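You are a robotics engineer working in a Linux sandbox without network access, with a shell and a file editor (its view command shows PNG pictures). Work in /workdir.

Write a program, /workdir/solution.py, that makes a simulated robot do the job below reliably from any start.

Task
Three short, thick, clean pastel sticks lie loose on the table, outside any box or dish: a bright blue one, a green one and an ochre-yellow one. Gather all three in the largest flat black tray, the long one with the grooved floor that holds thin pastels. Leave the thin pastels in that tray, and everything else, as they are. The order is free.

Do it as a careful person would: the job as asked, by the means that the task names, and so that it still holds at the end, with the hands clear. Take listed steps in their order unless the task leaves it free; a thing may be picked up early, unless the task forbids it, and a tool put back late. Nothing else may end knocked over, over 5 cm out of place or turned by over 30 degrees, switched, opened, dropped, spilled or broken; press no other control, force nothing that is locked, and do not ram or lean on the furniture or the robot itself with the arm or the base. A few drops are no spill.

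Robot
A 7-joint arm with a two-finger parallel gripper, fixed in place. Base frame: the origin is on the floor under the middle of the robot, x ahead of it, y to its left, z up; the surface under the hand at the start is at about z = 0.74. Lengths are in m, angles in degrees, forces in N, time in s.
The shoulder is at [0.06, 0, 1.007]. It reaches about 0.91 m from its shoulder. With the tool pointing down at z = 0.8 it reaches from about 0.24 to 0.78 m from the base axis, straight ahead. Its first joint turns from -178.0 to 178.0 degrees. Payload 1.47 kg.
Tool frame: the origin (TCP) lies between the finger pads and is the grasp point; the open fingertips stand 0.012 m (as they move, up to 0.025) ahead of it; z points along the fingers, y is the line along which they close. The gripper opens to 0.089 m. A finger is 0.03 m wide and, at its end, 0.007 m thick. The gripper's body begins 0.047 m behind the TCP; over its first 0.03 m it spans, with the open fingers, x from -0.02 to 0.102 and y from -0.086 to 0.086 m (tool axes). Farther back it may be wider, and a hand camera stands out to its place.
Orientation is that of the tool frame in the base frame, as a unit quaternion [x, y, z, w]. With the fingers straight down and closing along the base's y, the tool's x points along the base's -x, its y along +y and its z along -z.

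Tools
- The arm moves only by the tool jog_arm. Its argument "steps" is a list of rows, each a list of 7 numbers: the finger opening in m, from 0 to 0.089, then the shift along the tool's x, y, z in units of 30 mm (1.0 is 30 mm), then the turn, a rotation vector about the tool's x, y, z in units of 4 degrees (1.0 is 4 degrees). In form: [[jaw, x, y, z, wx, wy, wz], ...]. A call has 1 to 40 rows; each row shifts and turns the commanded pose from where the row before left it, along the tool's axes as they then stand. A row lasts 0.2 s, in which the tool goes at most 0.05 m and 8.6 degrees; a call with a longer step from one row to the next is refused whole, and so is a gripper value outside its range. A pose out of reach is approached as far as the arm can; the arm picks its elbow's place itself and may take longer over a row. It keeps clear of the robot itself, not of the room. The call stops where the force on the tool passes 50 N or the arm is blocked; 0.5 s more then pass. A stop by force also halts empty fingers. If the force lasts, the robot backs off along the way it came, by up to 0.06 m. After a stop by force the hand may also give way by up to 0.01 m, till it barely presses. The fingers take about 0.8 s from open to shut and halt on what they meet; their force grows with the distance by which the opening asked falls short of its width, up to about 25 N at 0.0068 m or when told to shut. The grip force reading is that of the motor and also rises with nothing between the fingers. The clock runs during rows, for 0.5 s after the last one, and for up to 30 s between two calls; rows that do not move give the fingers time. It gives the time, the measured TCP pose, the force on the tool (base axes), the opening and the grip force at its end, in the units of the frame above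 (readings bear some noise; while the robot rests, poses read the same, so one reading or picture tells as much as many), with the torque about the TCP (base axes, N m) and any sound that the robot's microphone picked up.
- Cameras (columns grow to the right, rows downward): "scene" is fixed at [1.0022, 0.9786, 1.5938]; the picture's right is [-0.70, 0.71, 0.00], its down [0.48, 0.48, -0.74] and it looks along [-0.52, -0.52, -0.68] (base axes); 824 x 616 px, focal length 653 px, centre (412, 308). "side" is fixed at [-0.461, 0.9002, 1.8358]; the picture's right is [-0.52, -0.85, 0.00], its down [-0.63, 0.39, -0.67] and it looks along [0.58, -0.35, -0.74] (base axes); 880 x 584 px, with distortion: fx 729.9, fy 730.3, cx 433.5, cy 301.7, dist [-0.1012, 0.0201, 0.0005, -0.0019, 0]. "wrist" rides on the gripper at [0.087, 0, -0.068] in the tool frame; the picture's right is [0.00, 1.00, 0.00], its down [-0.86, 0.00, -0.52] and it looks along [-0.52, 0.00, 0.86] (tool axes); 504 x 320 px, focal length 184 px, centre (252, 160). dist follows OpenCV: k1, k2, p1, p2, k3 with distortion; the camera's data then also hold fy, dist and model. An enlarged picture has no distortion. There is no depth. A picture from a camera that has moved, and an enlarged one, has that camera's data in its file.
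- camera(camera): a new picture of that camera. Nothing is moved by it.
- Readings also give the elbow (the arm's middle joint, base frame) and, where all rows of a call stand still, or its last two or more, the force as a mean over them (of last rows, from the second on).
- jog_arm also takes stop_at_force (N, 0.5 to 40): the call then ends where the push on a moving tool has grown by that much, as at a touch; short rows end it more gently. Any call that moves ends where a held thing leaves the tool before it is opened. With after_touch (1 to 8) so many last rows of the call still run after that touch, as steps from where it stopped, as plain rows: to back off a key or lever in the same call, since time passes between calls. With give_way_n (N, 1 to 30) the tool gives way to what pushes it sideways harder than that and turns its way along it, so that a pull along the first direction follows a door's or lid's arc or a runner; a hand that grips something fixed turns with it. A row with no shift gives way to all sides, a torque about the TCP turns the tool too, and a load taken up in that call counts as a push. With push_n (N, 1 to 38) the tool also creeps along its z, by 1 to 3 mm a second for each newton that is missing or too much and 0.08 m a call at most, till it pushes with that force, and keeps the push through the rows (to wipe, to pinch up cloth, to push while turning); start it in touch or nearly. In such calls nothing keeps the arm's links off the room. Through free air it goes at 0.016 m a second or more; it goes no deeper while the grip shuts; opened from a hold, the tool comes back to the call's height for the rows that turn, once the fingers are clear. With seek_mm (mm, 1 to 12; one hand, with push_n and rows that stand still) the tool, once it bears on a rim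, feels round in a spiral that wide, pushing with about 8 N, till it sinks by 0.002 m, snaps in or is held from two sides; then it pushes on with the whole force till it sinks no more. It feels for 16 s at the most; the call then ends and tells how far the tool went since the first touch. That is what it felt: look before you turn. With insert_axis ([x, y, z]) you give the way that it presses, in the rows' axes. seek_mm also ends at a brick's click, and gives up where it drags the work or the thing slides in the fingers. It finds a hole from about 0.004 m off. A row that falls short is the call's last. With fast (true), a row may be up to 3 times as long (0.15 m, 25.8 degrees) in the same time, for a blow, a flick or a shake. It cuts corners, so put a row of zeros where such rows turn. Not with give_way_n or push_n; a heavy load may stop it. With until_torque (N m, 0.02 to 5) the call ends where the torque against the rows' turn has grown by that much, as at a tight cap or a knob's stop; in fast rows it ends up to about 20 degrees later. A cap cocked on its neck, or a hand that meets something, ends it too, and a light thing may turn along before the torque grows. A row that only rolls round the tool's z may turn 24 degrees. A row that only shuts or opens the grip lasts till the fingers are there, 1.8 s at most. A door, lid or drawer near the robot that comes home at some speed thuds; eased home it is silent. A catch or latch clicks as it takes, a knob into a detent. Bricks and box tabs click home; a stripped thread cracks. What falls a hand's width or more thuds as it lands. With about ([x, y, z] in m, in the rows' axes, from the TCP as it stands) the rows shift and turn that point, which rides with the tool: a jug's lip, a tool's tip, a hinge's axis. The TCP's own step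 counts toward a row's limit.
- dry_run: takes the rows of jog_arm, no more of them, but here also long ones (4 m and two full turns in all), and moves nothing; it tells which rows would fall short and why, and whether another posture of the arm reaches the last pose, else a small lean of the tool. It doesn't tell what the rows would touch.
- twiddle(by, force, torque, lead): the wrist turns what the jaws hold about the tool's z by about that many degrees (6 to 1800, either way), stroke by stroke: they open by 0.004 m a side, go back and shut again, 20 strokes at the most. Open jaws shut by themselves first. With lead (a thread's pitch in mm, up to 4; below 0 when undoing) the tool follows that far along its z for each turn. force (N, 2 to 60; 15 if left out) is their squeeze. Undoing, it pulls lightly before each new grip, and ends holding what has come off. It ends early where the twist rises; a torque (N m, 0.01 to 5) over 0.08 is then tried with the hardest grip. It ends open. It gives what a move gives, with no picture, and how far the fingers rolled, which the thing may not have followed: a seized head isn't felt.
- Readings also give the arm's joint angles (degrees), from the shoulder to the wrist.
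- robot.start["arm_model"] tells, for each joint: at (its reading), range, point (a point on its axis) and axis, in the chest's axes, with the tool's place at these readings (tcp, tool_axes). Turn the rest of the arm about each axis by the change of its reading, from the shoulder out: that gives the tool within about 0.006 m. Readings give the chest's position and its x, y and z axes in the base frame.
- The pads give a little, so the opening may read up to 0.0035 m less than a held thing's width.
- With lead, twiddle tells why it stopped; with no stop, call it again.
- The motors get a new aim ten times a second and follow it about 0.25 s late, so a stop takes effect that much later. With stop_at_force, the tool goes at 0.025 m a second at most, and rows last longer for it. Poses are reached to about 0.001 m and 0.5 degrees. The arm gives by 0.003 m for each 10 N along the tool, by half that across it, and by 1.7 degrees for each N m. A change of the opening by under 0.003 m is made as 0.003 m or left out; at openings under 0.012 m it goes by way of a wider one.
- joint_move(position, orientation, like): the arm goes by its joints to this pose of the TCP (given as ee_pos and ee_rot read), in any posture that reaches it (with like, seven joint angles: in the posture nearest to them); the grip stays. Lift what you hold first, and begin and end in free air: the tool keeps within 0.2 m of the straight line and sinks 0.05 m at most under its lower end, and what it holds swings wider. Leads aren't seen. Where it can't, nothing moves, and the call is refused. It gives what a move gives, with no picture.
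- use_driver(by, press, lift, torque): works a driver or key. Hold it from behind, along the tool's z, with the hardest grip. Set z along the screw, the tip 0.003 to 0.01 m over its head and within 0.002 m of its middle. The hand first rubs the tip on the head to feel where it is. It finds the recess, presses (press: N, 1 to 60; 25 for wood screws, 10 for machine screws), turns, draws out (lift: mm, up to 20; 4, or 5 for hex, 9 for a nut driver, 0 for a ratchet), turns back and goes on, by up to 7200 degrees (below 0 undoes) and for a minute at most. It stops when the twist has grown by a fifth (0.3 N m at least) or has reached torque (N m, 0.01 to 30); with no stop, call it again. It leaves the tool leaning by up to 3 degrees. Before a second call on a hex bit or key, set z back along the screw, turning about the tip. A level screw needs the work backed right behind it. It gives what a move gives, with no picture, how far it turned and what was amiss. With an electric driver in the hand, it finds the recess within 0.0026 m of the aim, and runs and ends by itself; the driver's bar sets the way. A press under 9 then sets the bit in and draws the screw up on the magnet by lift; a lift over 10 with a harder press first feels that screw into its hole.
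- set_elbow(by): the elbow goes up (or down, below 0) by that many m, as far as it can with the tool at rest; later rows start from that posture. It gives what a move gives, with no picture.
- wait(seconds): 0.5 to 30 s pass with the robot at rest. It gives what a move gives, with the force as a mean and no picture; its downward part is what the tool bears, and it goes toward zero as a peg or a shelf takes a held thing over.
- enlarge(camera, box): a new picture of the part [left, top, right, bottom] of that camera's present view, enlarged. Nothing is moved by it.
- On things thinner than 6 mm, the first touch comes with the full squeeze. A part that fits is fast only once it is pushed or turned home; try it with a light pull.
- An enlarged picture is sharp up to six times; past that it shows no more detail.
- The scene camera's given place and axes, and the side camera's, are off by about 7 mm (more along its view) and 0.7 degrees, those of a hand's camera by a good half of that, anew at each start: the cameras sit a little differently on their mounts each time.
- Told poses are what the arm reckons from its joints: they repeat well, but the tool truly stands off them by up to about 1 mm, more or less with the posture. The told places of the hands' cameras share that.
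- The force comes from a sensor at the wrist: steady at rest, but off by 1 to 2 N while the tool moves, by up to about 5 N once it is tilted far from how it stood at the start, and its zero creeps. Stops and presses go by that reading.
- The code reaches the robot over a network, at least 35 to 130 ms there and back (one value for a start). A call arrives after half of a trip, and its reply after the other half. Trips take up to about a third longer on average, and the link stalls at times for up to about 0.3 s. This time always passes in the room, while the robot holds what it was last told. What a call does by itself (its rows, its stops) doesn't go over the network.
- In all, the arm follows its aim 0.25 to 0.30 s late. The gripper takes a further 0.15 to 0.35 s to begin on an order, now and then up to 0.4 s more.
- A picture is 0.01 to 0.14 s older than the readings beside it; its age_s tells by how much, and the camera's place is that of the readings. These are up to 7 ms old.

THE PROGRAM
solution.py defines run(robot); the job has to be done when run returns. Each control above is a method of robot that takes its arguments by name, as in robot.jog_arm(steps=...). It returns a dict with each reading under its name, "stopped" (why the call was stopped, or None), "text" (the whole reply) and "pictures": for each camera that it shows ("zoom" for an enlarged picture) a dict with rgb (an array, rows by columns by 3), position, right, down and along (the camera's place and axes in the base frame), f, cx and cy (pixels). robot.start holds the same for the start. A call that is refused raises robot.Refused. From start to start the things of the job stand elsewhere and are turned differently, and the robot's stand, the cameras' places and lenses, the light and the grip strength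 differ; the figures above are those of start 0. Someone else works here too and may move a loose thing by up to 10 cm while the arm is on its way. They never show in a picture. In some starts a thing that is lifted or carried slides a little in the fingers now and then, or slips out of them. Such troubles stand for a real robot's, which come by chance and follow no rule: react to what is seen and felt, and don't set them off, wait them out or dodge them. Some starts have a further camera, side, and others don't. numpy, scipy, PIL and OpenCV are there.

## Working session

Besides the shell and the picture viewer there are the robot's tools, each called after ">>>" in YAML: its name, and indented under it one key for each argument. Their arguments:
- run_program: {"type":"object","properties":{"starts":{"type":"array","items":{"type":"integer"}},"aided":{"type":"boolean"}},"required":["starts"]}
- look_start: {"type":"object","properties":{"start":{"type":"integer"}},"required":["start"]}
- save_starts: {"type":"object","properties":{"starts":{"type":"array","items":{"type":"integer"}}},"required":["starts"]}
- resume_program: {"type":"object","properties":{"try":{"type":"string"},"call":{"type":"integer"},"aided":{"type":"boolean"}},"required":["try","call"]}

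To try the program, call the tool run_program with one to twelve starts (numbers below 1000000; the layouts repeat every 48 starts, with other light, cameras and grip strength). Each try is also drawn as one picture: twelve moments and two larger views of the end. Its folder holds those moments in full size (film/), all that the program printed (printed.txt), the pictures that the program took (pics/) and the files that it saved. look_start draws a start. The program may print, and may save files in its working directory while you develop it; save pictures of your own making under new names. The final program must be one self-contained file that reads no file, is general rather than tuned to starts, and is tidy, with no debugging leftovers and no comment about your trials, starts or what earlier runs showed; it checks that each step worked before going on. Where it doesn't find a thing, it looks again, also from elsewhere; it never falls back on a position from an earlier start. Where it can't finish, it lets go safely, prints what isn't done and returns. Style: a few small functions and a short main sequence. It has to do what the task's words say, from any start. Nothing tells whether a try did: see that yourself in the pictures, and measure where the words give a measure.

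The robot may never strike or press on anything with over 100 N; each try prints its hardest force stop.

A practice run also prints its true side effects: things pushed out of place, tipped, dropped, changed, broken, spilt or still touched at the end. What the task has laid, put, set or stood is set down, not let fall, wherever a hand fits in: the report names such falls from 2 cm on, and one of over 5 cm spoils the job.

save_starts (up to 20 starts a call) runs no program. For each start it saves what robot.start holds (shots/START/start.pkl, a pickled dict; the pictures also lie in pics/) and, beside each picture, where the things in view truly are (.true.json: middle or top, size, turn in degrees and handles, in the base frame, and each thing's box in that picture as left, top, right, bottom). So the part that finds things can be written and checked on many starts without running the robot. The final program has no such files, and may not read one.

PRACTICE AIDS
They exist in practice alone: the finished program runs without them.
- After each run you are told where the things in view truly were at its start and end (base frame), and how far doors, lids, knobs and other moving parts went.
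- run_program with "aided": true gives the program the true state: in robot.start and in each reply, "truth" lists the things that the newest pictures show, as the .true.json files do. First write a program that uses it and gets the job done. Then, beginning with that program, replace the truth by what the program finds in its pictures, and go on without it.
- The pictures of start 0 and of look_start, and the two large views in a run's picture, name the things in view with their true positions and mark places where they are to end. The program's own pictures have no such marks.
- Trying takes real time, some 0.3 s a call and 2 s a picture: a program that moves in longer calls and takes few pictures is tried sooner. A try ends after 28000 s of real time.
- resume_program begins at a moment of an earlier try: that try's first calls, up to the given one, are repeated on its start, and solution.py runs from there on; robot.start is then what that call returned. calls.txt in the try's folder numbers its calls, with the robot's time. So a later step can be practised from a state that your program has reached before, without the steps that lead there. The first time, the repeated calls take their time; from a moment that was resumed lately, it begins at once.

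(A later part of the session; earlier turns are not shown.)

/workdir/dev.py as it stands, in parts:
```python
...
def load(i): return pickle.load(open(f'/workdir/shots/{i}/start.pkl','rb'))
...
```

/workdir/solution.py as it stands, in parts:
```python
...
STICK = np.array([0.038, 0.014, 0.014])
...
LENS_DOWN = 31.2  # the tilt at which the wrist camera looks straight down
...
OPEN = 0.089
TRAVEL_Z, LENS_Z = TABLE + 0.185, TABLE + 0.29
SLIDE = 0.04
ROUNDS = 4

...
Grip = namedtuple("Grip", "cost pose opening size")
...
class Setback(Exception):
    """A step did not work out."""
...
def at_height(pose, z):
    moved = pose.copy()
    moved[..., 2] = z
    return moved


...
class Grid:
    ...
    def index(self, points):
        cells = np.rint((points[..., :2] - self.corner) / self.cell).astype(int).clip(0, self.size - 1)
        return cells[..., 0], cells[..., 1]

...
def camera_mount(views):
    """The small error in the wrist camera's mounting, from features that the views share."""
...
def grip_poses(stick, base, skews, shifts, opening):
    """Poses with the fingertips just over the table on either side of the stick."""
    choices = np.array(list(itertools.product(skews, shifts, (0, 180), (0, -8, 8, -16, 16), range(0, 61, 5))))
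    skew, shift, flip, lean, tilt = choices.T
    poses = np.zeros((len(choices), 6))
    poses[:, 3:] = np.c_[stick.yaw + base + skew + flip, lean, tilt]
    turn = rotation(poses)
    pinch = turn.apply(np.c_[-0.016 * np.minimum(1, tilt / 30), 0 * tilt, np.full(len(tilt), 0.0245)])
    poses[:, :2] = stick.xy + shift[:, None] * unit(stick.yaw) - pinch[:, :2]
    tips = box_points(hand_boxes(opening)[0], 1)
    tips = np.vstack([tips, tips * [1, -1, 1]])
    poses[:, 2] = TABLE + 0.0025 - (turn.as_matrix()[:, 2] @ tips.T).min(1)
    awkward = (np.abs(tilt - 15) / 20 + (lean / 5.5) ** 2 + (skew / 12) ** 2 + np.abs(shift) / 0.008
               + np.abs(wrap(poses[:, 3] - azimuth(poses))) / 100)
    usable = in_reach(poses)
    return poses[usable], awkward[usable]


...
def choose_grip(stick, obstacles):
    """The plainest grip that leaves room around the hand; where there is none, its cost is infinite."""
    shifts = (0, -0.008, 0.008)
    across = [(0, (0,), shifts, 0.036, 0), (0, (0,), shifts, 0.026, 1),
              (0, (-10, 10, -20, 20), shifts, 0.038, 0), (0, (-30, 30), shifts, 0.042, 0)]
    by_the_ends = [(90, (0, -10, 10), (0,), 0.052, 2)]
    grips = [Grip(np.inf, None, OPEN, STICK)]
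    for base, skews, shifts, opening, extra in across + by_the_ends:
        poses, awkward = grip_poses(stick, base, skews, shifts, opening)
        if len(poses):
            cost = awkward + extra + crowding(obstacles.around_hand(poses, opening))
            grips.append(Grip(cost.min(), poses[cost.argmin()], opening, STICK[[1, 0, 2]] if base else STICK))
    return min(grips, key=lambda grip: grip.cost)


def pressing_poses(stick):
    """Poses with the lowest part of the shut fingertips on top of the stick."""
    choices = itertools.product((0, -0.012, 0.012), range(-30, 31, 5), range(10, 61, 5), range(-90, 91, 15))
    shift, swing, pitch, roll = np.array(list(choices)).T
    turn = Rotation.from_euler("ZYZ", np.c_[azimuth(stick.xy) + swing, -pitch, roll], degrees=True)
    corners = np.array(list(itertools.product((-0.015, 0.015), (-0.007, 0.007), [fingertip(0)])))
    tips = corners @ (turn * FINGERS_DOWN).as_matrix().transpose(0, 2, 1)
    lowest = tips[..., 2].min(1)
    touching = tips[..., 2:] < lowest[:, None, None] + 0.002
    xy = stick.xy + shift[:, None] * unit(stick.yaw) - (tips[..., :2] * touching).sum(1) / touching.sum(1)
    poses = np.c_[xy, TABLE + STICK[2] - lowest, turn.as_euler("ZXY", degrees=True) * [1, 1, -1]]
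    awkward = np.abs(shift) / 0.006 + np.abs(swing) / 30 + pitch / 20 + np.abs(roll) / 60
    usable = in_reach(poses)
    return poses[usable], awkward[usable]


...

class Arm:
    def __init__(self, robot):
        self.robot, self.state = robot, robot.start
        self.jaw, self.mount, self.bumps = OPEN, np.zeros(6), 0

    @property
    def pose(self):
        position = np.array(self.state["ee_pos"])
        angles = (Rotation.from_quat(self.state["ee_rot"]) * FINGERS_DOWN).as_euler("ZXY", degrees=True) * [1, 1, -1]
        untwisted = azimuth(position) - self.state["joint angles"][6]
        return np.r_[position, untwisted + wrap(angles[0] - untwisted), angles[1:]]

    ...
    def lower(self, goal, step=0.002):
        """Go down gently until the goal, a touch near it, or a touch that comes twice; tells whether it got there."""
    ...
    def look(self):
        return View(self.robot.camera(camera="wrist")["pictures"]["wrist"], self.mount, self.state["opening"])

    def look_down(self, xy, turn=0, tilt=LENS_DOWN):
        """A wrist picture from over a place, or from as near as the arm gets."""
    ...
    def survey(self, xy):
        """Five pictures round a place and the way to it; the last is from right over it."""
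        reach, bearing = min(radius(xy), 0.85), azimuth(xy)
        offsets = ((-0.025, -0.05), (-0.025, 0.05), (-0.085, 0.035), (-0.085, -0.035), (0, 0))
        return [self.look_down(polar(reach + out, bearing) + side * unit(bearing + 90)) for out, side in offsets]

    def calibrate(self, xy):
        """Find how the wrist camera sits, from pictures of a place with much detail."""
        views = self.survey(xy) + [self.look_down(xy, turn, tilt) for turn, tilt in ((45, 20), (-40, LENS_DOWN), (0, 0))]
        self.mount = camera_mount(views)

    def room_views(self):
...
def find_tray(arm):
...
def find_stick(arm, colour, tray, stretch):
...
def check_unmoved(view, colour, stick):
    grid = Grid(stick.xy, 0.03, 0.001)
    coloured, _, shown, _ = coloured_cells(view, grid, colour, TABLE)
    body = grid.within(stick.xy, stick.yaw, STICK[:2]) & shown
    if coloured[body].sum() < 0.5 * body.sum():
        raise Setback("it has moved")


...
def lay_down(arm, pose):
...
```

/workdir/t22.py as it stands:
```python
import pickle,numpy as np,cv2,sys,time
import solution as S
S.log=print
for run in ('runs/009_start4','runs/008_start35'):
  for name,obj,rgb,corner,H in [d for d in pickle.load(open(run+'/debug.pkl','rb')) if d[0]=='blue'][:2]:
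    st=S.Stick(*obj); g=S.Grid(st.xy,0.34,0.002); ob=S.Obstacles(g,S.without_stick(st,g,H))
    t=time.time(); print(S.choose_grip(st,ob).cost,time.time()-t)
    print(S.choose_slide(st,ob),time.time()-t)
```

```bash
cd /workdir && sed -n '/^# -* the job/,$p' solution.py
```

```text
# ---------------------------------------------------------------- the job

def search(arm, bearings, reaches):
    """Pictures from the fixed cameras, then in turn from the wrist and from them with the arm elsewhere."""
    yield from arm.room_views()
    for bearing in bearings:
        for reach in reaches:
            yield arm.look_down(polar(reach, bearing))
        yield from arm.room_views()


def find_tray(arm):
    room, guesses = Grid(SHOULDER, 1.05, 0.0025), []
    for view in search(arm, azimuth(arm.pose) + np.array([0, 20, -20]), [0.55]):
        guesses.append(tray_in(*view.from_above(room, TRAY_TOP), room, range(0, 180, 3)))
        if guesses[-1].score > 0.16:
            break
    tray = max(guesses, key=lambda guess: guess.score)
    if tray.score < 0.12:
        raise Setback("the tray was not found")
    return tray


def see_tray(arm, tray):
    """The tray's present place, and a picture from over its nearer half."""
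    for yaws in (tray.yaw + np.arange(-6, 7), np.arange(0, 180, 2)):
        view, grid = arm.look_down(tray_lookout(tray), tilt=20), Grid(tray.xy, 0.34, 0.001)
        found = tray_in(*view.from_above(grid, TRAY_TOP), grid, yaws)
        if found.score > 0.08:
            return found, view
    raise Setback("the tray is not where it was")


def table_stretch(arm, tray):
    """Bearings that lead from the tray across the side of the table where the cameras see sticks."""
    edge, room = azimuth(tray_lookout(tray)), Grid(SHOULDER, 1.0, 0.002)
    for view in search(arm, edge + np.array([0, 20, -20]), [0.55]):
        votes = sum((1 - stick.misfit) * np.sign(wrap(azimuth(stick.xy) - edge))
                    for colour in COLOURS for stick in sticks_in(view, room, colour)[:1])
        if abs(votes) > 0.3:
            return edge + np.sign(votes) * np.array([10, 30, 50, 70])
    raise Setback("no loose stick is in sight")


def locate(arm, colour, near):
    """The stick as several pictures from round about it agree, and those pictures."""
    for _ in range(3):
        views, grid = arm.survey(near), Grid(near, 0.16, 0.001)
        seen = [stick for view in views for stick in sticks_in(view, grid, colour)[:1]]
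        if not seen:
            break
        same = [stick for stick in seen if np.linalg.norm(stick.xy - seen[-1].xy) < 0.006]
        xy = np.median([stick.xy for stick in same], axis=0)
        if len(same) > 2 and np.linalg.norm(xy - near) < 0.04:
            yaw = same[0].yaw + np.median([wrap(stick.yaw - same[0].yaw, 180) for stick in same])
            return Stick(xy, yaw, 0), views
        near = xy


def find_stick(arm, colour, tray, stretch):
    room = Grid(SHOULDER, 1.0, 0.002)
    table = ((np.abs(wrap(azimuth(room.xy) - stretch.mean())) < 55) & (radius(room.xy) > 0.28)
             & ~room.within(tray.xy, tray.yaw, TRAY_SIZE))
    for view in search(arm, stretch, [0.52, 0.78]):
        for guess in sticks_in(view, room, colour)[:2]:
            found = table[room.index(guess.xy)] and locate(arm, colour, guess.xy)
            if found:
                return found
    raise Setback("it was not found on the table")


def check_unmoved(view, colour, stick):
    grid = Grid(stick.xy, 0.03, 0.001)
    coloured, _, shown, _ = coloured_cells(view, grid, colour, TABLE)
    body = grid.within(stick.xy, stick.yaw, STICK[:2]) & shown
    if coloured[body].sum() < 0.5 * body.sum():
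        raise Setback("it has moved")


def approach(arm, colour, stick, pose):
    """Come down to a little over a pose, making sure on the way that the stick is still there."""
    arm.move(at_height(pose, TRAVEL_Z))
    check_unmoved(arm.look(), colour, stick)
    if not arm.lower(at_height(pose, pose[2] + 0.035), 0.025):
        raise Setback("the hand did not get down to it")
    check_unmoved(arm.look(), colour, stick)


def slide_clear(arm, colour, stick, obstacles):
    """Draw the stick a little way over the table under a fingertip."""
    start, end = choose_slide(stick, obstacles)
    arm.set_jaw(0)
    approach(arm, colour, stick, start)
    arm.lower(at_height(start, start[2] - 0.006))
    top = arm.pose[2]
    if abs(top - start[2]) > 0.005:
        raise Setback("the fingertip did not meet its top")
    arm.move(at_height(arm.pose, top - 0.0015))
    arm.move(at_height(end, top - 0.0015), 0.004, stop_at_force=12)
    arm.rise()


def plan_grip(arm, colour, tray, stretch):
    """Find the stick and a grip on it; where there is no room for one, slide the stick clear first."""
    for _ in range(3):
        stick, views = find_stick(arm, colour, tray, stretch)
        grid = Grid(stick.xy, 0.34, 0.002)
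        heights = heights_in(views, grid)
        obstacles = Obstacles(grid, without_stick(stick, grid, heights))
        grip = choose_grip(stick, obstacles)
        if grip.cost < np.inf:
            return stick, grip
        slide_clear(arm, colour, stick, obstacles)
    raise Setback("there is no room for a grip")


def pick_up(arm, colour, stick, grip):
    """Grip the stick; tells how it lies in the hand."""
    arm.jaw = grip.opening
    approach(arm, colour, stick, grip.pose)
    if not arm.lower(grip.pose, 0.003):
        raise Setback("the fingers did not get down beside it")
    arm.set_jaw(0)
    if abs(arm.state["opening"] - grip.size[1]) > 0.004:
        arm.set_jaw(grip.opening)
        raise Setback("the fingers did not close on it squarely")
    centre = rotation(arm.pose).inv().apply([*stick.xy, TABLE + STICK[2] / 2] - arm.pose[:3])
    return Held(centre * [1, 0, 1], grip.size, arm.pose[5])


def lay_down(arm, pose):
    arm.rise()
    arm.move(at_height(pose, TRAVEL_Z))
    arm.move(at_height(pose, pose[2] + 0.035), 0.025)
    arm.lower(at_height(pose, pose[2] - 0.004))
    arm.set_jaw(arm.state["opening"] + 0.01)
    arm.move(at_height(arm.pose, arm.pose[2] + 0.025), 0.008)


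def deliver(arm, tray, held):
    """Lay the held stick in the tray. If that fails, it goes back where it was."""
    origin = arm.pose
    try:
        lay_down(arm, choose_release(*see_tray(arm, tray), held))
    finally:
        if arm.holding:
            lay_down(arm, origin)


def has_arrived(colour, tray, before, now):
    """Whether a thick patch of this colour lies in the tray where there was none before."""
    grid = Grid(tray.xy, 0.26, 0.001)
    old, _, shown, _ = coloured_cells(before, grid, colour, TRAY_TOP)
    free = shown & ~ndimage.binary_dilation(old) & grid.within(tray.xy, tray.yaw, TRAY_SIZE - 2 * TRAY_RIM)
    labels = thick_patches(coloured_cells(now, grid, colour, TRAY_TOP)[0], grid, 0.0105)
    area = np.bincount(labels[free], minlength=2)[1:].max() * grid.cell ** 2
    return area > 0.75 * STICK[0] * STICK[1]


def gather(arm, missing):
    """Fetch sticks until the tray shows them all; `missing` is kept up to date."""
    arm.get_ready()
    tray = find_tray(arm)
    arm.calibrate(tray_lookout(tray))
    tray, before = see_tray(arm, tray)
    stretch, lifted = table_stretch(arm, tray), set()
    for colour in list(COLOURS) * ROUNDS:
        if colour in missing:
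            try:
                held = pick_up(arm, colour, *plan_grip(arm, colour, tray, stretch))
                lifted.add(colour)
                deliver(arm, tray, held)
            except Setback as setback:
                print(f"The {colour} stick: {setback}.")
                if arm.bumps > 1 or arm.holding:
                    return
            tray, now = see_tray(arm, tray)
            missing[:] = [each for each in COLOURS if not (each in lifted and has_arrived(each, tray, before, now))]


def withdraw(arm):
    """Set down anything still held, and lift the hand clear."""
    if arm.holding:
        arm.lower(at_height(arm.pose, TABLE + 0.02), 0.005)
        arm.set_jaw(arm.state["opening"] + 0.01)
    arm.rise()


def run(robot):
    arm, missing = Arm(robot), list(COLOURS)
    try:
        gather(arm, missing)
    except (Setback, robot.Refused) as setback:
        print(f"Giving up: {setback}.")
    with contextlib.suppress(Setback, robot.Refused):
        withdraw(arm)
    print("Not seen in the tray: " + ", ".join(missing) if missing else "All three sticks are in the tray.")
```

```bash
cd /workdir && python - <<'EOF'
s=open('solution.py').read()
def rep(a,b,n=1):
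    global s
    assert s.count(a)==n,(a,s.count(a))
    s=s.replace(a,b)
rep('''        views = self.survey(xy) + [self.look_down(xy, turn, tilt) for turn, tilt in ((45, 20), (-40, LENS_DOWN), (0, 0))]
        self.mount = camera_mount(views)
''','''        angles = ((45, 20), (-40, LENS_DOWN), (0, 0))
        self.mount = camera_mount(self.survey(xy) + [self.look_down(xy, turn, tilt) for turn, tilt in angles])
''')
i=s.index('    shifts = (0, -0.008, 0.008)\n'); j=s.index('        poses, awkward = grip_poses(')
s=s[:i]+'''    grips = [Grip(np.inf, None, OPEN, STICK)]
    for base, skews, shifts, opening, extra in GRIP_KINDS:
'''+s[j:]
rep('''SLIDE = 0.04
''','''SLIDE = 0.04  # how far a stick is drawn at a time
GRIP_KINDS = [  # turn from the stick, skews from that, shifts along it, opening, extra cost
    (0, (0,), (0, -0.008, 0.008), 0.036, 0),
    (0, (0,), (0, -0.008, 0.008), 0.026, 1),
    (0, (-10, 10, -20, 20), (0, -0.008, 0.008), 0.038, 0),
    (0, (-30, 30), (0, -0.008, 0.008), 0.042, 0),
    (90, (0, -10, 10), (0,), 0.052, 2),
]
''')
rep('''def lay_down(arm, pose):
''','''def lay_down(arm, pose):
    """Lower the held stick until it is felt to touch, since it may have slid in the fingers, and let go."""
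''')
rep('''    arm.lower(at_height(pose, pose[2] - 0.004))
''','''    arm.lower(at_height(pose, pose[2] - 0.004))
    if np.linalg.norm(arm.pose[:3] - pose[:3]) > 0.025:
        raise Setback("it did not get down to its place")
''')
rep('''def find_tray(arm):
''','''def find_tray(arm):
    """The tray's rough place."""
''')
rep('''def find_stick(arm, colour, tray, stretch):
''','''def find_stick(arm, colour, tray, stretch):
    """The first sighting on the table that a close look bears out, and the pictures of that look."""
''')
rep('"""The stick as several pictures from round about it agree, and those pictures."""','"""The stick as several pictures from round about it agree, and those pictures; None if they do not."""')
rep('''        near = xy
''','''        near = xy
    return None
''')
rep('''def check_unmoved(view, colour, stick):
''','''def check_unmoved(view, colour, stick):
    """Make sure that the stick's colour still fills its outline, as far as that is in view."""
''')
rep('''"""Poses with the fingertips just over the table on either side of the stick."""''','''"""Poses with the fingertips just over the table on either side of the stick, and how awkward each is."""''')
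rep('''"""Poses with the lowest part of the shut fingertips on top of the stick."""''','''"""Poses with the lowest part of the shut fingertips on top of the stick, and how awkward each is."""''')
rep('''class Arm:
''','''class Arm:
    """The robot's moves and pictures, with its latest readings."""

''')
open('solution.py','w').write(s)
EOF
awk 'length>120{print FILENAME": "FNR": "length}' solution.py; grep -n -i -E "debug|log\(|pickle|open\(|start [0-9]|trial" solution.py; wc -l solution.py; python t22.py; python - <<'EOF'
import ast,builtins
src=open('/workdir/solution.py').read(); t=ast.parse(src)
import sys; sys.path.insert(0,'/workdir'); import solution as S
names=[n.id for n in ast.walk(t) if isinstance(n,ast.Name) and isinstance(n.ctx,ast.Load)]+[n.attr for n in ast.walk(t) if isinstance(n,ast.Attribute)]
print('unused',[k for k in vars(S) if not k.startswith('_') and k not in names])
stored={n.id for n in ast.walk(t) if isinstance(n,ast.Name) and not isinstance(n.ctx,ast.Load)}|{a.arg for a in ast.walk(t) if isinstance(a,ast.arg)}|{n.name for n in ast.walk(t) if isinstance(n,(ast.FunctionDef,ast.ExceptHandler))}
print('undefined',{n.id for n in ast.walk(t) if isinstance(n,ast.Name)}-stored-set(vars(S))-set(dir(builtins)))
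EOF
cp solution.py v7_final.py; sed -n '/^class Arm/,/the job$/p' solution.py | sed -n 1,75p
```

```text
245:    shade = np.log(rgb.min(2) + 12.0)
261:        score = mean(grooves + 2 * pastels - 0.2 * (shade > np.log(120)), (width, length))
801 solution.py
inf 0.07447934150695801
(array([ 0.57972223,  0.69191175,  0.77677149,  9.84033765, 52.30155367,
       20.28592071]), array([ 0.57972223,  0.65191175,  0.77677149,  9.84033765, 52.30155367,
       20.28592071])) 1.7220485210418701
inf 0.07242870330810547
(array([ 0.57971267,  0.69195916,  0.77677149,  9.84478337, 52.30155367,
       20.28592071]), array([ 0.57971267,  0.65195916,  0.77677149,  9.84478337, 52.30155367,
       20.28592071])) 1.692101001739502
inf 0.09168386459350586
(array([  0.52088283,   0.674979  ,   0.78053951, -16.24482161,
        28.87909402,   8.4987807 ]), array([  0.55552385,   0.654979  ,   0.78053951, -16.24482161,
        28.87909402,   8.4987807 ])) 2.8602757453918457
inf 0.08165740966796875
(array([  0.52092883,   0.67519643,   0.78053951, -16.23911465,
        28.87909402,   8.4987807 ]), array([  0.55556985,   0.65519643,   0.78053951, -16.23911465,
        28.87909402,   8.4987807 ])) 2.644566297531128
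unused ['run']
undefined set()
class Arm:
    """The robot's moves and pictures, with its latest readings."""

    def __init__(self, robot):
        self.robot, self.state = robot, robot.start
        self.jaw, self.mount, self.bumps = OPEN, np.zeros(6), 0

    @property
    def pose(self):
        position = np.array(self.state["ee_pos"])
        angles = (Rotation.from_quat(self.state["ee_rot"]) * FINGERS_DOWN).as_euler("ZXY", degrees=True) * [1, 1, -1]
        untwisted = azimuth(position) - self.state["joint angles"][6]
        return np.r_[position, untwisted + wrap(angles[0] - untwisted), angles[1:]]

    @property
    def holding(self):
        return self.jaw == 0 and self.state["opening"] > 0.006

    def rows(self, goal, step):
        """Rows that lead to the goal on an arc round the shoulder."""
        pose = self.pose
        start = np.r_[radius(pose), azimuth(pose), pose[2:]]
        bearing = start[1] + wrap(azimuth(goal) - start[1])
        end = np.r_[radius(goal), bearing, goal[2], bearing + wrap(goal[3] - bearing), goal[4:]]
        change = end - start
        way = np.linalg.norm([change[0], np.radians(change[1]) * max(start[0], end[0]), change[2]])
        path = np.linspace(start, end, int(max(way / step, np.abs(change[3:]).sum() / 8)) + 2)
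        path[:, :2] = polar(path[:, 0], path[:, 1])
        turns = rotation(path)
        shifts = turns[:-1].inv().apply(np.diff(path[:, :3], axis=0)) / 0.03
        twists = (turns[:-1].inv() * turns[1:]).as_rotvec(degrees=True) / 4
        return np.c_[np.full(len(shifts), self.jaw), shifts, twists].tolist()

    def move(self, goal, step=0.04, **options):
        """Go to a pose; tells whether a touch ended the move."""
        rows, held = self.rows(goal, step), self.holding
        for first in range(0, len(rows), 40):
            self.state = self.robot.jog_arm(steps=rows[first:first + 40], **options)
            if held and not self.holding:
                raise Setback("it slipped out of the fingers")
            if self.state["stopped"]:
                if options:
                    return True
                self.bumps += 1
                raise Setback("the arm was " + self.state["stopped"])
        return False

    def lower(self, goal, step=0.002):
        """Go down gently until the goal, a touch near it, or a touch that comes twice; tells whether it got there."""
        for attempt in range(4):
            before = self.pose[2]
            touched = self.move(goal, step, stop_at_force=3)
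            if not touched or self.pose[2] < goal[2] + 0.007 or (attempt and self.pose[2] > before - 0.002):
                break
        return np.linalg.norm(self.pose[:3] - goal[:3]) < 0.004

    def set_jaw(self, opening):
        self.jaw = min(opening, OPEN)
        self.state = self.robot.jog_arm(steps=[[self.jaw, 0, 0, 0, 0, 0, 0]] * 2)

    def rise(self):
        if self.pose[2] < TRAVEL_Z - 0.01:
            self.move(at_height(self.pose, TRAVEL_Z), 0.025)

    def get_ready(self):
        """Untwist the wrist and bring the elbow up over the shoulder."""
        pose = self.pose
        self.move(np.r_[pose[:2], max(pose[2], TRAVEL_Z + 0.04), azimuth(pose), 0, 0])
        if abs(self.state["joint angles"][2]) > 30:
            with contextlib.suppress(self.robot.Refused):
                self.state = self.robot.set_elbow(by=0.2)
                self.state = self.robot.joint_move(position=self.state["ee_pos"], orientation=self.state["ee_rot"],
                                                   like=[float(azimuth(pose)), -10, 0, 125, 0, 65, 0])

    def look(self):
```

>>> run_program:
  starts: [36,37,38,39,40,41,42,43,44,45,46,47]

```text
start 36: the program ran to its end; ended at 228 s after 110 calls; force stops 0; side effects: none; picture: runs/017_start36/film.png
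truly, at the start (base frame, m): soft half stick middle [0.091, 0.68, 0.747], turned 22.0 degrees; slotted pastel tray top [0.746, 0.431, 0.752], turned -90.0 degrees; soft half stick middle [0.081, 0.784, 0.747], turned -158.0 degrees; soft half stick middle [0.142, 0.741, 0.747], turned 178.0 degrees; sanding paddle middle [0.192, 0.59, 0.743], turned -87.0 degrees; bristle brush middle [0.25, 0.56, 0.746], turned -87.0 degrees; electric pencil sharpener middle [0.335, 0.365, 0.801], turned -90.0 degrees
truly, at the end (base frame, m): soft half stick middle [0.555, 0.418, 0.759], turned 90.0 degrees; slotted pastel tray top [0.746, 0.431, 0.752], turned -90.0 degrees; soft half stick middle [0.594, 0.416, 0.759], turned -90.0 degrees; soft half stick middle [0.629, 0.349, 0.759], turned 13.0 degrees; hard pastel middle [0.565, 0.387, 0.751], turned 0.0 degrees; hard pastel middle [0.564, 0.376, 0.751], turned 0.0 degrees; hard pastel middle [0.603, 0.364, 0.751], turned 0.0 degrees; hard pastel middle [0.637, 0.436, 0.758], turned -88.0 degrees; hard pastel middle [0.604, 0.468, 0.756], turned 178.0 degrees; hard pastel middle [0.607, 0.479, 0.757], turned 177.0 degrees; hard pastel middle [0.586, 0.489, 0.751], turned -1.0 degrees; hard pastel middle [0.587, 0.5, 0.751], turned 0.0 degrees; hard pastel middle [0.587, 0.512, 0.751], turned 0.0 degrees; hard pastel middle [0.694, 0.386, 0.751], turned 0.0 degrees; hard pastel middle [0.706, 0.363, 0.751], turned 0.0 degrees; hard pastel middle [0.709, 0.409, 0.751], turned 0.0 degrees
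All three sticks are in the tray.

start 37: the program ran to its end; ended at 218 s after 112 calls; force stops 0; side effects: none; picture: runs/017_start37/film.png
truly, at the start (base frame, m): soft half stick middle [0.723, -0.095, 0.747], turned -161.0 degrees; slotted pastel tray top [0.381, -0.746, 0.752], turned 179.0 degrees; soft half stick middle [0.644, -0.268, 0.747], turned 84.0 degrees; soft half stick middle [0.778, -0.014, 0.747], turned -57.0 degrees; sanding paddle middle [0.54, -0.192, 0.743], turned -177.0 degrees; bristle brush middle [0.51, -0.25, 0.746], turned -177.0 degrees
truly, at the end (base frame, m): soft half stick middle [0.379, -0.557, 0.759], turned -180.0 degrees; slotted pastel tray top [0.381, -0.746, 0.752], turned 179.0 degrees; soft half stick middle [0.365, -0.599, 0.759], turned -180.0 degrees; soft half stick middle [0.297, -0.649, 0.759], turned -90.0 degrees; hard pastel middle [0.337, -0.565, 0.751], turned -91.0 degrees; hard pastel middle [0.326, -0.564, 0.751], turned -91.0 degrees; hard pastel middle [0.314, -0.603, 0.751], turned -91.0 degrees; hard pastel middle [0.418, -0.604, 0.756], turned 88.0 degrees; hard pastel middle [0.386, -0.637, 0.758], turned -178.0 degrees; hard pastel middle [0.429, -0.607, 0.757], turned 87.0 degrees; hard pastel middle [0.439, -0.586, 0.751], turned -91.0 degrees; hard pastel middle [0.45, -0.587, 0.751], turned -91.0 degrees; hard pastel middle [0.461, -0.588, 0.751], turned -91.0 degrees; hard pastel middle [0.336, -0.694, 0.751], turned -91.0 degrees; hard pastel middle [0.358, -0.71, 0.751], turned -91.0 degrees; hard pastel middle [0.313, -0.706, 0.751], turned -91.0 degrees
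All three sticks are in the tray.

start 38: the program ran to its end; ended at 226 s after 111 calls; force stops 0; side effects: none; picture: runs/017_start38/film.png
truly, at the start (base frame, m): soft half stick middle [0.106, 0.729, 0.747], turned -99.0 degrees; slotted pastel tray top [0.746, 0.381, 0.752], turned -91.0 degrees; soft half stick middle [0.092, 0.783, 0.747], turned 49.0 degrees; soft half stick middle [0.145, 0.662, 0.747], turned -9.0 degrees
truly, at the end (base frame, m): soft half stick middle [0.56, 0.37, 0.759], turned -91.0 degrees; slotted pastel tray top [0.746, 0.381, 0.752], turned -91.0 degrees; soft half stick middle [0.602, 0.364, 0.759], turned 89.0 degrees; soft half stick middle [0.65, 0.299, 0.759], turned 0.0 degrees; hard pastel middle [0.565, 0.337, 0.751], turned -1.0 degrees; hard pastel middle [0.564, 0.326, 0.751], turned -1.0 degrees; hard pastel middle [0.603, 0.314, 0.751], turned -1.0 degrees; hard pastel middle [0.637, 0.386, 0.758], turned -88.0 degrees; hard pastel middle [0.604, 0.418, 0.756], turned 178.0 degrees; hard pastel middle [0.607, 0.429, 0.757], turned 177.0 degrees; hard pastel middle [0.586, 0.439, 0.751], turned -1.0 degrees; hard pastel middle [0.587, 0.45, 0.751], turned -1.0 degrees; hard pastel middle [0.587, 0.462, 0.751], turned -1.0 degrees; hard pastel middle [0.694, 0.336, 0.751], turned -1.0 degrees; hard pastel middle [0.709, 0.359, 0.751], turned -1.0 degrees; hard pastel middle [0.706, 0.313, 0.751], turned -1.0 degrees
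All three sticks are in the tray.

start 39: the program ran to its end; ended at 218 s after 110 calls; force stops 0; side effects: none; picture: runs/017_start39/film.png
truly, at the start (base frame, m): soft half stick middle [0.284, 0.665, 0.747], turned -85.0 degrees; slotted pastel tray top [0.746, 0.381, 0.752], turned -90.0 degrees; soft half stick middle [0.116, 0.815, 0.747], turned 94.0 degrees; soft half stick middle [0.129, 0.654, 0.747], turned 114.0 degrees; electric pencil sharpener middle [0.335, 0.315, 0.801], turned -90.0 degrees; shavings tray middle [0.322, 0.315, 0.765], turned -90.0 degrees; electric pencil sharpener cord middle [0.55, 0.146, 0.748]; hard pastel middle [0.564, 0.326, 0.751], turned 0.0 degrees; hard pastel middle [0.565, 0.337, 0.751], turned 0.0 degrees; hard pastel middle [0.603, 0.314, 0.751], turned 0.0 degrees; electric pencil sharpener plug middle [0.738, 0.03, 0.795], turned -90.0 degrees; hard pastel middle [0.637, 0.386, 0.758], turned -88.0 degrees; top left chest drawer middle [0.438, -0.046, 0.616], slid to 0.0 (shut 0.0, open 0.473)
truly, at the end (base frame, m): soft half stick middle [0.559, 0.369, 0.759], turned -90.0 degrees; slotted pastel tray top [0.746, 0.381, 0.752], turned -90.0 degrees; soft half stick middle [0.599, 0.366, 0.759], turned 90.0 degrees; soft half stick middle [0.654, 0.304, 0.759], turned -76.0 degrees; hard pastel middle [0.565, 0.337, 0.751], turned 0.0 degrees; hard pastel middle [0.564, 0.326, 0.751], turned 0.0 degrees; hard pastel middle [0.603, 0.314, 0.751], turned 0.0 degrees; hard pastel middle [0.637, 0.386, 0.758], turned -88.0 degrees; hard pastel middle [0.604, 0.418, 0.756], turned 178.0 degrees; hard pastel middle [0.607, 0.429, 0.757], turned 177.0 degrees; hard pastel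 middle [0.586, 0.439, 0.751], turned -1.0 degrees; hard pastel middle [0.587, 0.45, 0.751], turned 0.0 degrees; hard pastel middle [0.587, 0.462, 0.751], turned 0.0 degrees; hard pastel middle [0.694, 0.336, 0.751], turned 0.0 degrees; hard pastel middle [0.709, 0.359, 0.751], turned 0.0 degrees; hard pastel middle [0.706, 0.313, 0.751], turned 0.0 degrees
truly, parts that move: top left chest drawer slides from 0 (shut) to 473 (open) mm: 0 at the start, 0 to 0 on the way, 0 at the end
All three sticks are in the tray.

start 40: the program ran to its end; ended at 214 s after 112 calls; force stops 0; side effects: none; picture: runs/017_start40/film.png
truly, at the start (base frame, m): soft half stick middle [0.505, 0.657, 0.747], turned 52.0 degrees; slotted pastel tray top [0.746, 0.381, 0.752], turned -91.0 degrees; soft half stick middle [0.067, 0.652, 0.747], turned -134.0 degrees; soft half stick middle [0.113, 0.805, 0.747], turned 26.0 degrees; electric pencil sharpener cord middle [0.55, 0.146, 0.748]; electric pencil sharpener middle [0.335, 0.315, 0.801], turned -90.0 degrees; hard pastel middle [0.564, 0.326, 0.751], turned -1.0 degrees; hard pastel middle [0.565, 0.337, 0.751], turned -1.0 degrees; hard pastel middle [0.603, 0.314, 0.751], turned -1.0 degrees; electric pencil sharpener plug middle [0.738, 0.03, 0.795], turned -90.0 degrees; hard pastel middle [0.637, 0.386, 0.758], turned -88.0 degrees; hard pastel middle [0.706, 0.313, 0.751], turned -1.0 degrees; hard pastel middle [0.694, 0.336, 0.751], turned -1.0 degrees; hard pastel middle [0.604, 0.418, 0.756], turned 178.0 degrees; hard pastel middle [0.607, 0.429, 0.757], turned 177.0 degrees; hard pastel middle [0.586, 0.439, 0.751], turned -1.0 degrees
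truly, at the end (base frame, m): soft half stick middle [0.555, 0.368, 0.759], turned 90.0 degrees; slotted pastel tray top [0.746, 0.381, 0.752], turned -91.0 degrees; soft half stick middle [0.597, 0.368, 0.759], turned -90.0 degrees; soft half stick middle [0.654, 0.298, 0.759], turned 0.0 degrees; hard pastel middle [0.565, 0.337, 0.751], turned -1.0 degrees; hard pastel middle [0.564, 0.326, 0.751], turned -1.0 degrees; hard pastel middle [0.603, 0.314, 0.751], turned -1.0 degrees; hard pastel middle [0.637, 0.386, 0.758], turned -88.0 degrees; hard pastel middle [0.604, 0.418, 0.756], turned 178.0 degrees; hard pastel middle [0.607, 0.429, 0.757], turned 177.0 degrees; hard pastel middle [0.586, 0.439, 0.751], turned -1.0 degrees; hard pastel middle [0.587, 0.45, 0.751], turned -1.0 degrees; hard pastel middle [0.587, 0.462, 0.751], turned -1.0 degrees; hard pastel middle [0.694, 0.336, 0.751], turned -1.0 degrees; hard pastel middle [0.709, 0.359, 0.751], turned -1.0 degrees; hard pastel middle [0.706, 0.313, 0.751], turned -1.0 degrees
All three sticks are in the tray.

start 41: the program ran to its end; ended at 220 s after 110 calls; force stops 0; side effects: none; picture: runs/017_start41/film.png
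truly, at the start (base frame, m): soft half stick middle [0.107, 0.639, 0.747], turned -124.0 degrees; slotted pastel tray top [0.746, 0.381, 0.752], turned -91.0 degrees; soft half stick middle [0.018, 0.83, 0.747], turned -56.0 degrees; soft half stick middle [0.057, 0.753, 0.747], turned 18.0 degrees; electric pencil sharpener middle [0.335, 0.315, 0.801], turned -90.0 degrees; shavings tray middle [0.322, 0.315, 0.765], turned -90.0 degrees; bristle brush middle [0.25, 0.51, 0.746], turned -87.0 degrees; water bowl middle [0.375, 0.555, 0.771], turned -90.0 degrees; hard pastel middle [0.564, 0.326, 0.751], turned -1.0 degrees; hard pastel middle [0.565, 0.337, 0.751], turned -1.0 degrees; sanding paddle middle [0.192, 0.54, 0.743], turned -87.0 degrees; hard pastel middle [0.603, 0.314, 0.751], turned -1.0 degrees; electric pencil sharpener cord middle [0.55, 0.146, 0.748]; hard pastel middle [0.586, 0.439, 0.751], turned -1.0 degrees; hard pastel middle [0.604, 0.418, 0.756], turned 178.0 degrees; hard pastel middle [0.587, 0.45, 0.751], turned -1.0 degrees
truly, at the end (base frame, m): soft half stick middle [0.555, 0.375, 0.759], turned -90.0 degrees; slotted pastel tray top [0.746, 0.381, 0.752], turned -91.0 degrees; soft half stick middle [0.596, 0.367, 0.759], turned -90.0 degrees; soft half stick middle [0.654, 0.298, 0.759], turned 0.0 degrees; hard pastel middle [0.565, 0.337, 0.751], turned -1.0 degrees; hard pastel middle [0.564, 0.326, 0.751], turned -1.0 degrees; hard pastel middle [0.603, 0.314, 0.751], turned -1.0 degrees; hard pastel middle [0.637, 0.386, 0.758], turned -88.0 degrees; hard pastel middle [0.604, 0.418, 0.756], turned 178.0 degrees; hard pastel middle [0.607, 0.429, 0.757], turned 177.0 degrees; hard pastel middle [0.586, 0.439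, 0.751], turned -1.0 degrees; hard pastel middle [0.587, 0.45, 0.751], turned -1.0 degrees; hard pastel middle [0.587, 0.462, 0.751], turned -1.0 degrees; hard pastel middle [0.694, 0.336, 0.751], turned -1.0 degrees; hard pastel middle [0.709, 0.358, 0.751], turned -1.0 degrees; hard pastel middle [0.706, 0.313, 0.751], turned -1.0 degrees
All three sticks are in the tray.

start 42: the program ran to its end; ended at 216 s after 110 calls; force stops 0; side effects: none; picture: runs/017_start42/film.png
truly, at the start (base frame, m): soft half stick middle [0.107, 0.683, 0.747], turned -47.0 degrees; slotted pastel tray top [0.746, 0.381, 0.752], turned -90.0 degrees; soft half stick middle [-0.006, 0.584, 0.747], turned 71.0 degrees; soft half stick middle [0.024, 0.636, 0.747], turned 176.0 degrees; sanding paddle middle [0.192, 0.54, 0.743], turned -87.0 degrees; bristle brush middle [0.25, 0.51, 0.746], turned -87.0 degrees
truly, at the end (base frame, m): soft half stick middle [0.555, 0.368, 0.759], turned -91.0 degrees; slotted pastel tray top [0.746, 0.381, 0.752], turned -91.0 degrees; soft half stick middle [0.596, 0.366, 0.759], turned 89.0 degrees; soft half stick middle [0.652, 0.298, 0.759], turned -1.0 degrees; hard pastel middle [0.565, 0.337, 0.751], turned -1.0 degrees; hard pastel middle [0.564, 0.326, 0.751], turned -1.0 degrees; hard pastel middle [0.603, 0.314, 0.751], turned -1.0 degrees; hard pastel middle [0.637, 0.386, 0.758], turned -88.0 degrees; hard pastel middle [0.604, 0.418, 0.756], turned 178.0 degrees; hard pastel middle [0.607, 0.429, 0.757], turned 177.0 degrees; hard pastel middle [0.586, 0.439, 0.751], turned -1.0 degrees; hard pastel middle [0.587, 0.45, 0.751], turned -1.0 degrees; hard pastel middle [0.587, 0.462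, 0.751], turned -1.0 degrees; hard pastel middle [0.694, 0.336, 0.751], turned -1.0 degrees; hard pastel middle [0.706, 0.313, 0.751], turned -1.0 degrees; hard pastel middle [0.709, 0.359, 0.751], turned -1.0 degrees
All three sticks are in the tray.

start 43: the program ran to its end; ended at 214 s after 110 calls; force stops 0; side effects: none; picture: runs/017_start43/film.png
truly, at the start (base frame, m): soft half stick middle [0.088, 0.681, 0.747], turned -125.0 degrees; slotted pastel tray top [0.746, 0.381, 0.752], turned -91.0 degrees; soft half stick middle [0.102, 0.781, 0.747], turned -170.0 degrees; soft half stick middle [0.149, 0.487, 0.747], turned 92.0 degrees; electric pencil sharpener middle [0.335, 0.315, 0.801], turned -90.0 degrees; hard pastel middle [0.564, 0.326, 0.751], turned -1.0 degrees; hard pastel middle [0.565, 0.337, 0.751], turned -1.0 degrees; electric pencil sharpener cord middle [0.55, 0.146, 0.748]; hard pastel middle [0.603, 0.314, 0.751], turned -1.0 degrees; hard pastel middle [0.604, 0.418, 0.756], turned 178.0 degrees; hard pastel middle [0.637, 0.386, 0.758], turned -88.0 degrees; hard pastel middle [0.607, 0.429, 0.757], turned 177.0 degrees; hard pastel middle [0.586, 0.439, 0.751], turned -1.0 degrees; hard pastel middle [0.587, 0.45, 0.751], turned -1.0 degrees; hard pastel middle [0.587, 0.462, 0.751], turned -1.0 degrees; hard pastel middle [0.694, 0.336, 0.751], turned -1.0 degrees
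truly, at the end (base frame, m): soft half stick middle [0.556, 0.367, 0.759], turned -90.0 degrees; slotted pastel tray top [0.746, 0.381, 0.752], turned -91.0 degrees; soft half stick middle [0.602, 0.362, 0.759], turned 104.0 degrees; soft half stick middle [0.631, 0.3, 0.759], turned 14.0 degrees; hard pastel middle [0.565, 0.337, 0.751], turned -1.0 degrees; hard pastel middle [0.564, 0.326, 0.751], turned -1.0 degrees; hard pastel middle [0.603, 0.314, 0.751], turned -1.0 degrees; hard pastel middle [0.637, 0.386, 0.758], turned -88.0 degrees; hard pastel middle [0.604, 0.418, 0.756], turned 178.0 degrees; hard pastel middle [0.607, 0.429, 0.757], turned 177.0 degrees; hard pastel middle [0.586, 0.439, 0.751], turned -1.0 degrees; hard pastel middle [0.587, 0.45, 0.751], turned -1.0 degrees; hard pastel middle [0.587, 0.462, 0.751], turned -1.0 degrees; hard pastel middle [0.694, 0.336, 0.751], turned -1.0 degrees; hard pastel middle [0.709, 0.359, 0.751], turned -1.0 degrees; hard pastel middle [0.706, 0.313, 0.751], turned -1.0 degrees
All three sticks are in the tray.

start 44: the program ran to its end; ended at 218 s after 110 calls; force stops 0; side effects: none; picture: runs/017_start44/film.png
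truly, at the start (base frame, m): soft half stick middle [0.104, 0.552, 0.747], turned -91.0 degrees; slotted pastel tray top [0.746, 0.381, 0.752], turned -91.0 degrees; soft half stick middle [-0.012, 0.82, 0.747], turned 168.0 degrees; soft half stick middle [0.117, 0.794, 0.747], turned -91.0 degrees; electric pencil sharpener middle [0.335, 0.315, 0.801], turned -90.0 degrees; shavings tray middle [0.322, 0.315, 0.765], turned -90.0 degrees; electric pencil sharpener cord middle [0.55, 0.146, 0.748]; hard pastel middle [0.564, 0.326, 0.751], turned -1.0 degrees; hard pastel middle [0.565, 0.337, 0.751], turned -1.0 degrees; hard pastel middle [0.603, 0.314, 0.751], turned -1.0 degrees; hard pastel middle [0.637, 0.386, 0.758], turned -88.0 degrees; hard pastel middle [0.604, 0.418, 0.756], turned 178.0 degrees; hard pastel middle [0.607, 0.429, 0.757], turned 177.0 degrees; hard pastel middle [0.586, 0.439, 0.751], turned -1.0 degrees; hard pastel middle [0.587, 0.45, 0.751], turned -1.0 degrees; hard pastel middle [0.694, 0.336, 0.751], turned -1.0 degrees
truly, at the end (base frame, m): soft half stick middle [0.556, 0.367, 0.759], turned -91.0 degrees; slotted pastel tray top [0.746, 0.381, 0.752], turned -91.0 degrees; soft half stick middle [0.601, 0.363, 0.759], turned 104.0 degrees; soft half stick middle [0.652, 0.309, 0.759], turned 119.0 degrees; hard pastel middle [0.565, 0.337, 0.751], turned -1.0 degrees; hard pastel middle [0.564, 0.326, 0.751], turned -1.0 degrees; hard pastel middle [0.603, 0.314, 0.751], turned -1.0 degrees; hard pastel middle [0.604, 0.418, 0.756], turned 178.0 degrees; hard pastel middle [0.637, 0.386, 0.758], turned -88.0 degrees; hard pastel middle [0.607, 0.429, 0.757], turned 177.0 degrees; hard pastel middle [0.586, 0.439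, 0.751], turned -1.0 degrees; hard pastel middle [0.587, 0.45, 0.751], turned -1.0 degrees; hard pastel middle [0.587, 0.462, 0.751], turned -1.0 degrees; hard pastel middle [0.694, 0.336, 0.751], turned -1.0 degrees; hard pastel middle [0.709, 0.359, 0.751], turned -1.0 degrees; hard pastel middle [0.706, 0.313, 0.751], turned -1.0 degrees
All three sticks are in the tray.

start 45: the program ran to its end; ended at 219 s after 112 calls; force stops 0; side effects: none; picture: runs/017_start45/film.png
truly, at the start (base frame, m): soft half stick middle [0.258, 0.699, 0.747], turned -147.0 degrees; slotted pastel tray top [0.746, 0.381, 0.752], turned -91.0 degrees; soft half stick middle [0.093, 0.573, 0.747], turned 167.0 degrees; soft half stick middle [0.01, 0.738, 0.747], turned -27.0 degrees; electric pencil sharpener middle [0.335, 0.315, 0.801], turned -90.0 degrees; hard pastel middle [0.564, 0.326, 0.751], turned -1.0 degrees; shavings tray middle [0.322, 0.315, 0.765], turned -90.0 degrees; hard pastel middle [0.565, 0.337, 0.751], turned -1.0 degrees; hard pastel middle [0.603, 0.314, 0.751], turned -1.0 degrees; electric pencil sharpener cord middle [0.55, 0.146, 0.748]; hard pastel middle [0.604, 0.418, 0.756], turned 178.0 degrees; hard pastel middle [0.637, 0.386, 0.758], turned -88.0 degrees; hard pastel middle [0.607, 0.429, 0.757], turned 177.0 degrees; hard pastel middle [0.586, 0.439, 0.751], turned -1.0 degrees; hard pastel middle [0.587, 0.45, 0.751], turned -1.0 degrees; hard pastel middle [0.587, 0.462, 0.751], turned -1.0 degrees
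truly, at the end (base frame, m): soft half stick middle [0.554, 0.373, 0.759], turned -90.0 degrees; slotted pastel tray top [0.746, 0.381, 0.752], turned -91.0 degrees; soft half stick middle [0.596, 0.369, 0.759], turned 90.0 degrees; soft half stick middle [0.653, 0.304, 0.759], turned 120.0 degrees; hard pastel middle [0.565, 0.337, 0.751], turned -1.0 degrees; hard pastel middle [0.564, 0.326, 0.751], turned -1.0 degrees; hard pastel middle [0.603, 0.314, 0.751], turned -1.0 degrees; hard pastel middle [0.637, 0.386, 0.758], turned -88.0 degrees; hard pastel middle [0.604, 0.418, 0.756], turned 178.0 degrees; hard pastel middle [0.607, 0.429, 0.757], turned 177.0 degrees; hard pastel middle [0.586, 0.439, 0.751], turned -1.0 degrees; hard pastel middle [0.587, 0.45, 0.751], turned -1.0 degrees; hard pastel middle [0.587, 0.462, 0.751], turned -1.0 degrees; hard pastel middle [0.694, 0.336, 0.751], turned -1.0 degrees; hard pastel middle [0.709, 0.359, 0.751], turned -1.0 degrees; hard pastel middle [0.706, 0.313, 0.751], turned -1.0 degrees
All three sticks are in the tray.

start 46: the program ran to its end; ended at 218 s after 111 calls; force stops 0; side effects: none; picture: runs/017_start46/film.png
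truly, at the start (base frame, m): soft half stick middle [0.17, 0.583, 0.747], turned 158.0 degrees; slotted pastel tray top [0.796, 0.381, 0.752], turned -91.0 degrees; soft half stick middle [0.124, 0.787, 0.747], turned 92.0 degrees; soft half stick middle [0.123, 0.675, 0.747], turned 80.0 degrees; sanding paddle middle [0.242, 0.54, 0.743], turned -87.0 degrees; bristle brush middle [0.3, 0.51, 0.746], turned -87.0 degrees; electric pencil sharpener middle [0.385, 0.315, 0.801], turned -90.0 degrees; shavings tray middle [0.372, 0.315, 0.765], turned -90.0 degrees
truly, at the end (base frame, m): soft half stick middle [0.606, 0.369, 0.759], turned 89.0 degrees; slotted pastel tray top [0.796, 0.381, 0.752], turned -91.0 degrees; soft half stick middle [0.646, 0.365, 0.759], turned 89.0 degrees; soft half stick middle [0.702, 0.301, 0.759], turned -16.0 degrees; hard pastel middle [0.615, 0.337, 0.751], turned -1.0 degrees; hard pastel middle [0.614, 0.326, 0.751], turned -1.0 degrees; hard pastel middle [0.653, 0.314, 0.751], turned -1.0 degrees; hard pastel middle [0.654, 0.418, 0.756], turned 178.0 degrees; hard pastel middle [0.687, 0.386, 0.758], turned -88.0 degrees; hard pastel middle [0.657, 0.429, 0.757], turned 177.0 degrees; hard pastel middle [0.636, 0.439, 0.751], turned -1.0 degrees; hard pastel middle [0.637, 0.45, 0.751], turned -1.0 degrees; hard pastel middle [0.637, 0.462, 0.751], turned -1.0 degrees; hard pastel middle [0.744, 0.336, 0.751], turned -1.0 degrees; hard pastel middle [0.759, 0.359, 0.751], turned -1.0 degrees; hard pastel middle [0.756, 0.313, 0.751], turned -1.0 degrees
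All three sticks are in the tray.

start 47: the program ran to its end; ended at 223 s after 131 calls; force stops 0; side effects: none; picture: runs/017_start47/film.png
truly, at the start (base frame, m): soft half stick middle [0.638, -0.184, 0.747], turned -93.0 degrees; slotted pastel tray top [0.381, -0.746, 0.752], turned 179.0 degrees; soft half stick middle [0.649, 0.026, 0.747], turned 68.0 degrees; soft half stick middle [0.637, -0.061, 0.747], turned 147.0 degrees; electric pencil sharpener middle [0.315, -0.335, 0.801], turned 180.0 degrees; shavings tray middle [0.315, -0.322, 0.765], turned 180.0 degrees; electric pencil sharpener cord middle [0.146, -0.55, 0.748]; hard pastel middle [0.326, -0.564, 0.751], turned -91.0 degrees; hard pastel middle [0.337, -0.565, 0.751], turned -91.0 degrees; bristle brush middle [0.51, -0.25, 0.746], turned -177.0 degrees; hard pastel middle [0.314, -0.603, 0.751], turned -91.0 degrees; water bowl middle [0.555, -0.375, 0.771], turned 180.0 degrees; sanding paddle middle [0.54, -0.192, 0.743], turned -177.0 degrees; hard pastel middle [0.418, -0.604, 0.756], turned 88.0 degrees; hard pastel middle [0.439, -0.586, 0.751], turned -91.0 degrees; hard pastel middle [0.429, -0.607, 0.757], turned 87.0 degrees
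truly, at the end (base frame, m): soft half stick middle [0.364, -0.597, 0.759], turned -164.0 degrees; slotted pastel tray top [0.381, -0.746, 0.752], turned 179.0 degrees; soft half stick middle [0.3, -0.652, 0.759], turned -90.0 degrees; soft half stick middle [0.381, -0.555, 0.759], turned -165.0 degrees; hard pastel middle [0.337, -0.565, 0.751], turned -91.0 degrees; hard pastel middle [0.326, -0.564, 0.751], turned -91.0 degrees; hard pastel middle [0.314, -0.603, 0.751], turned -91.0 degrees; hard pastel middle [0.418, -0.604, 0.756], turned 88.0 degrees; hard pastel middle [0.385, -0.637, 0.758], turned -178.0 degrees; hard pastel middle [0.429, -0.607, 0.757], turned 87.0 degrees; hard pastel middle [0.439, -0.586, 0.751], turned -91.0 degrees; hard pastel middle [0.45, -0.587, 0.751], turned -91.0 degrees; hard pastel middle [0.461, -0.588, 0.751], turned -91.0 degrees; hard pastel middle [0.336, -0.694, 0.751], turned -91.0 degrees; hard pastel middle [0.358, -0.71, 0.751], turned -91.0 degrees; hard pastel middle [0.313, -0.706, 0.751], turned -91.0 degrees
All three sticks are in the tray.
```

```bash
cd /workdir && python - <<'EOF'
import cv2,numpy as np,glob,dev,solution as S
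ims=[]
for n in range(36,48):
    f=sorted(glob.glob(f'runs/017_start{n}/pics/*_wrist.png'))[-1]
    im=cv2.imread(f)[20:240,130:420]; im=cv2.resize(im,None,fx=1.15,fy=1.15,interpolation=cv2.INTER_CUBIC)
    cv2.putText(im,str(n),(4,20),0,0.7,(0,255,255),2); ims.append(im)
cv2.imwrite('view/a.png',np.vstack([np.hstack(ims[i:i+4]) for i in (0,4,8)]))
EOF
cat runs/017_start47/printed.txt; python - <<'EOF'
import glob,json
for f in sorted(glob.glob('/workdir/runs/017_start47/pics/*.json')):
    d=json.load(open(f)); n=f.split('/')[-1][:-5]
    print(n if 'wrist' not in n else n[:3]+str([round(x,2) for x in d['position']]).replace(' ',''),end=' ')
EOF
cmp solution.py runs/017_start47/solution.py && echo same
```

```text
All three sticks are in the tray.
000_scene 000_side 000[0.12,-0.3,1.03] 002_scene 003_side 006[0.3,-0.68,1.03] 008[0.39,-0.65,1.03] 010[0.35,-0.59,1.03] 012[0.29,-0.62,1.03] 015[0.35,-0.69,1.03] 017[0.35,-0.69,1.03] 020[0.35,-0.69,1.03] 022[0.35,-0.69,1.03] 025[0.35,-0.69,1.03] 026_scene 027_side 028_scene 029_side 031[0.6,-0.26,1.03] 033[0.63,-0.16,1.03] 036[0.57,-0.16,1.03] 038[0.55,-0.22,1.03] 040[0.64,-0.22,1.03] 043[0.69,-0.19,1.02] 046[0.69,-0.19,0.9] 052[0.39,-0.6,1.03] 063[0.38,-0.61,1.03] 064_scene 065_side 067[0.62,-0.07,1.03] 070[0.63,0.03,1.03] 072[0.57,0.02,1.03] 074[0.56,-0.05,1.03] 076[0.65,-0.02,1.03] 078[0.63,-0.03,1.03] 081[0.62,0.07,1.03] 083[0.56,0.06,1.03] 085[0.57,-0.01,1.03] 087[0.65,0.03,1.03] 090[0.67,0.09,1.01] 092[0.67,0.09,0.89] 099[0.38,-0.61,1.03] 109[0.38,-0.6,1.03] 110_scene 111_side 113[0.6,-0.15,1.03] 115[0.62,-0.05,1.03] 117[0.56,-0.05,1.03] 119[0.55,-0.12,1.03] 122[0.64,-0.1,1.03] 124[0.61,-0.11,1.03] 126[0.62,-0.01,1.03] 128[0.56,-0.02,1.03] 130[0.55,-0.09,1.03] 132[0.64,-0.06,1.03] 135[0.7,-0.1,1.01] 137[0.7,-0.1,0.89]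 143[0.38,-0.6,1.03] 153[0.38,-0.61,1.03] same
```

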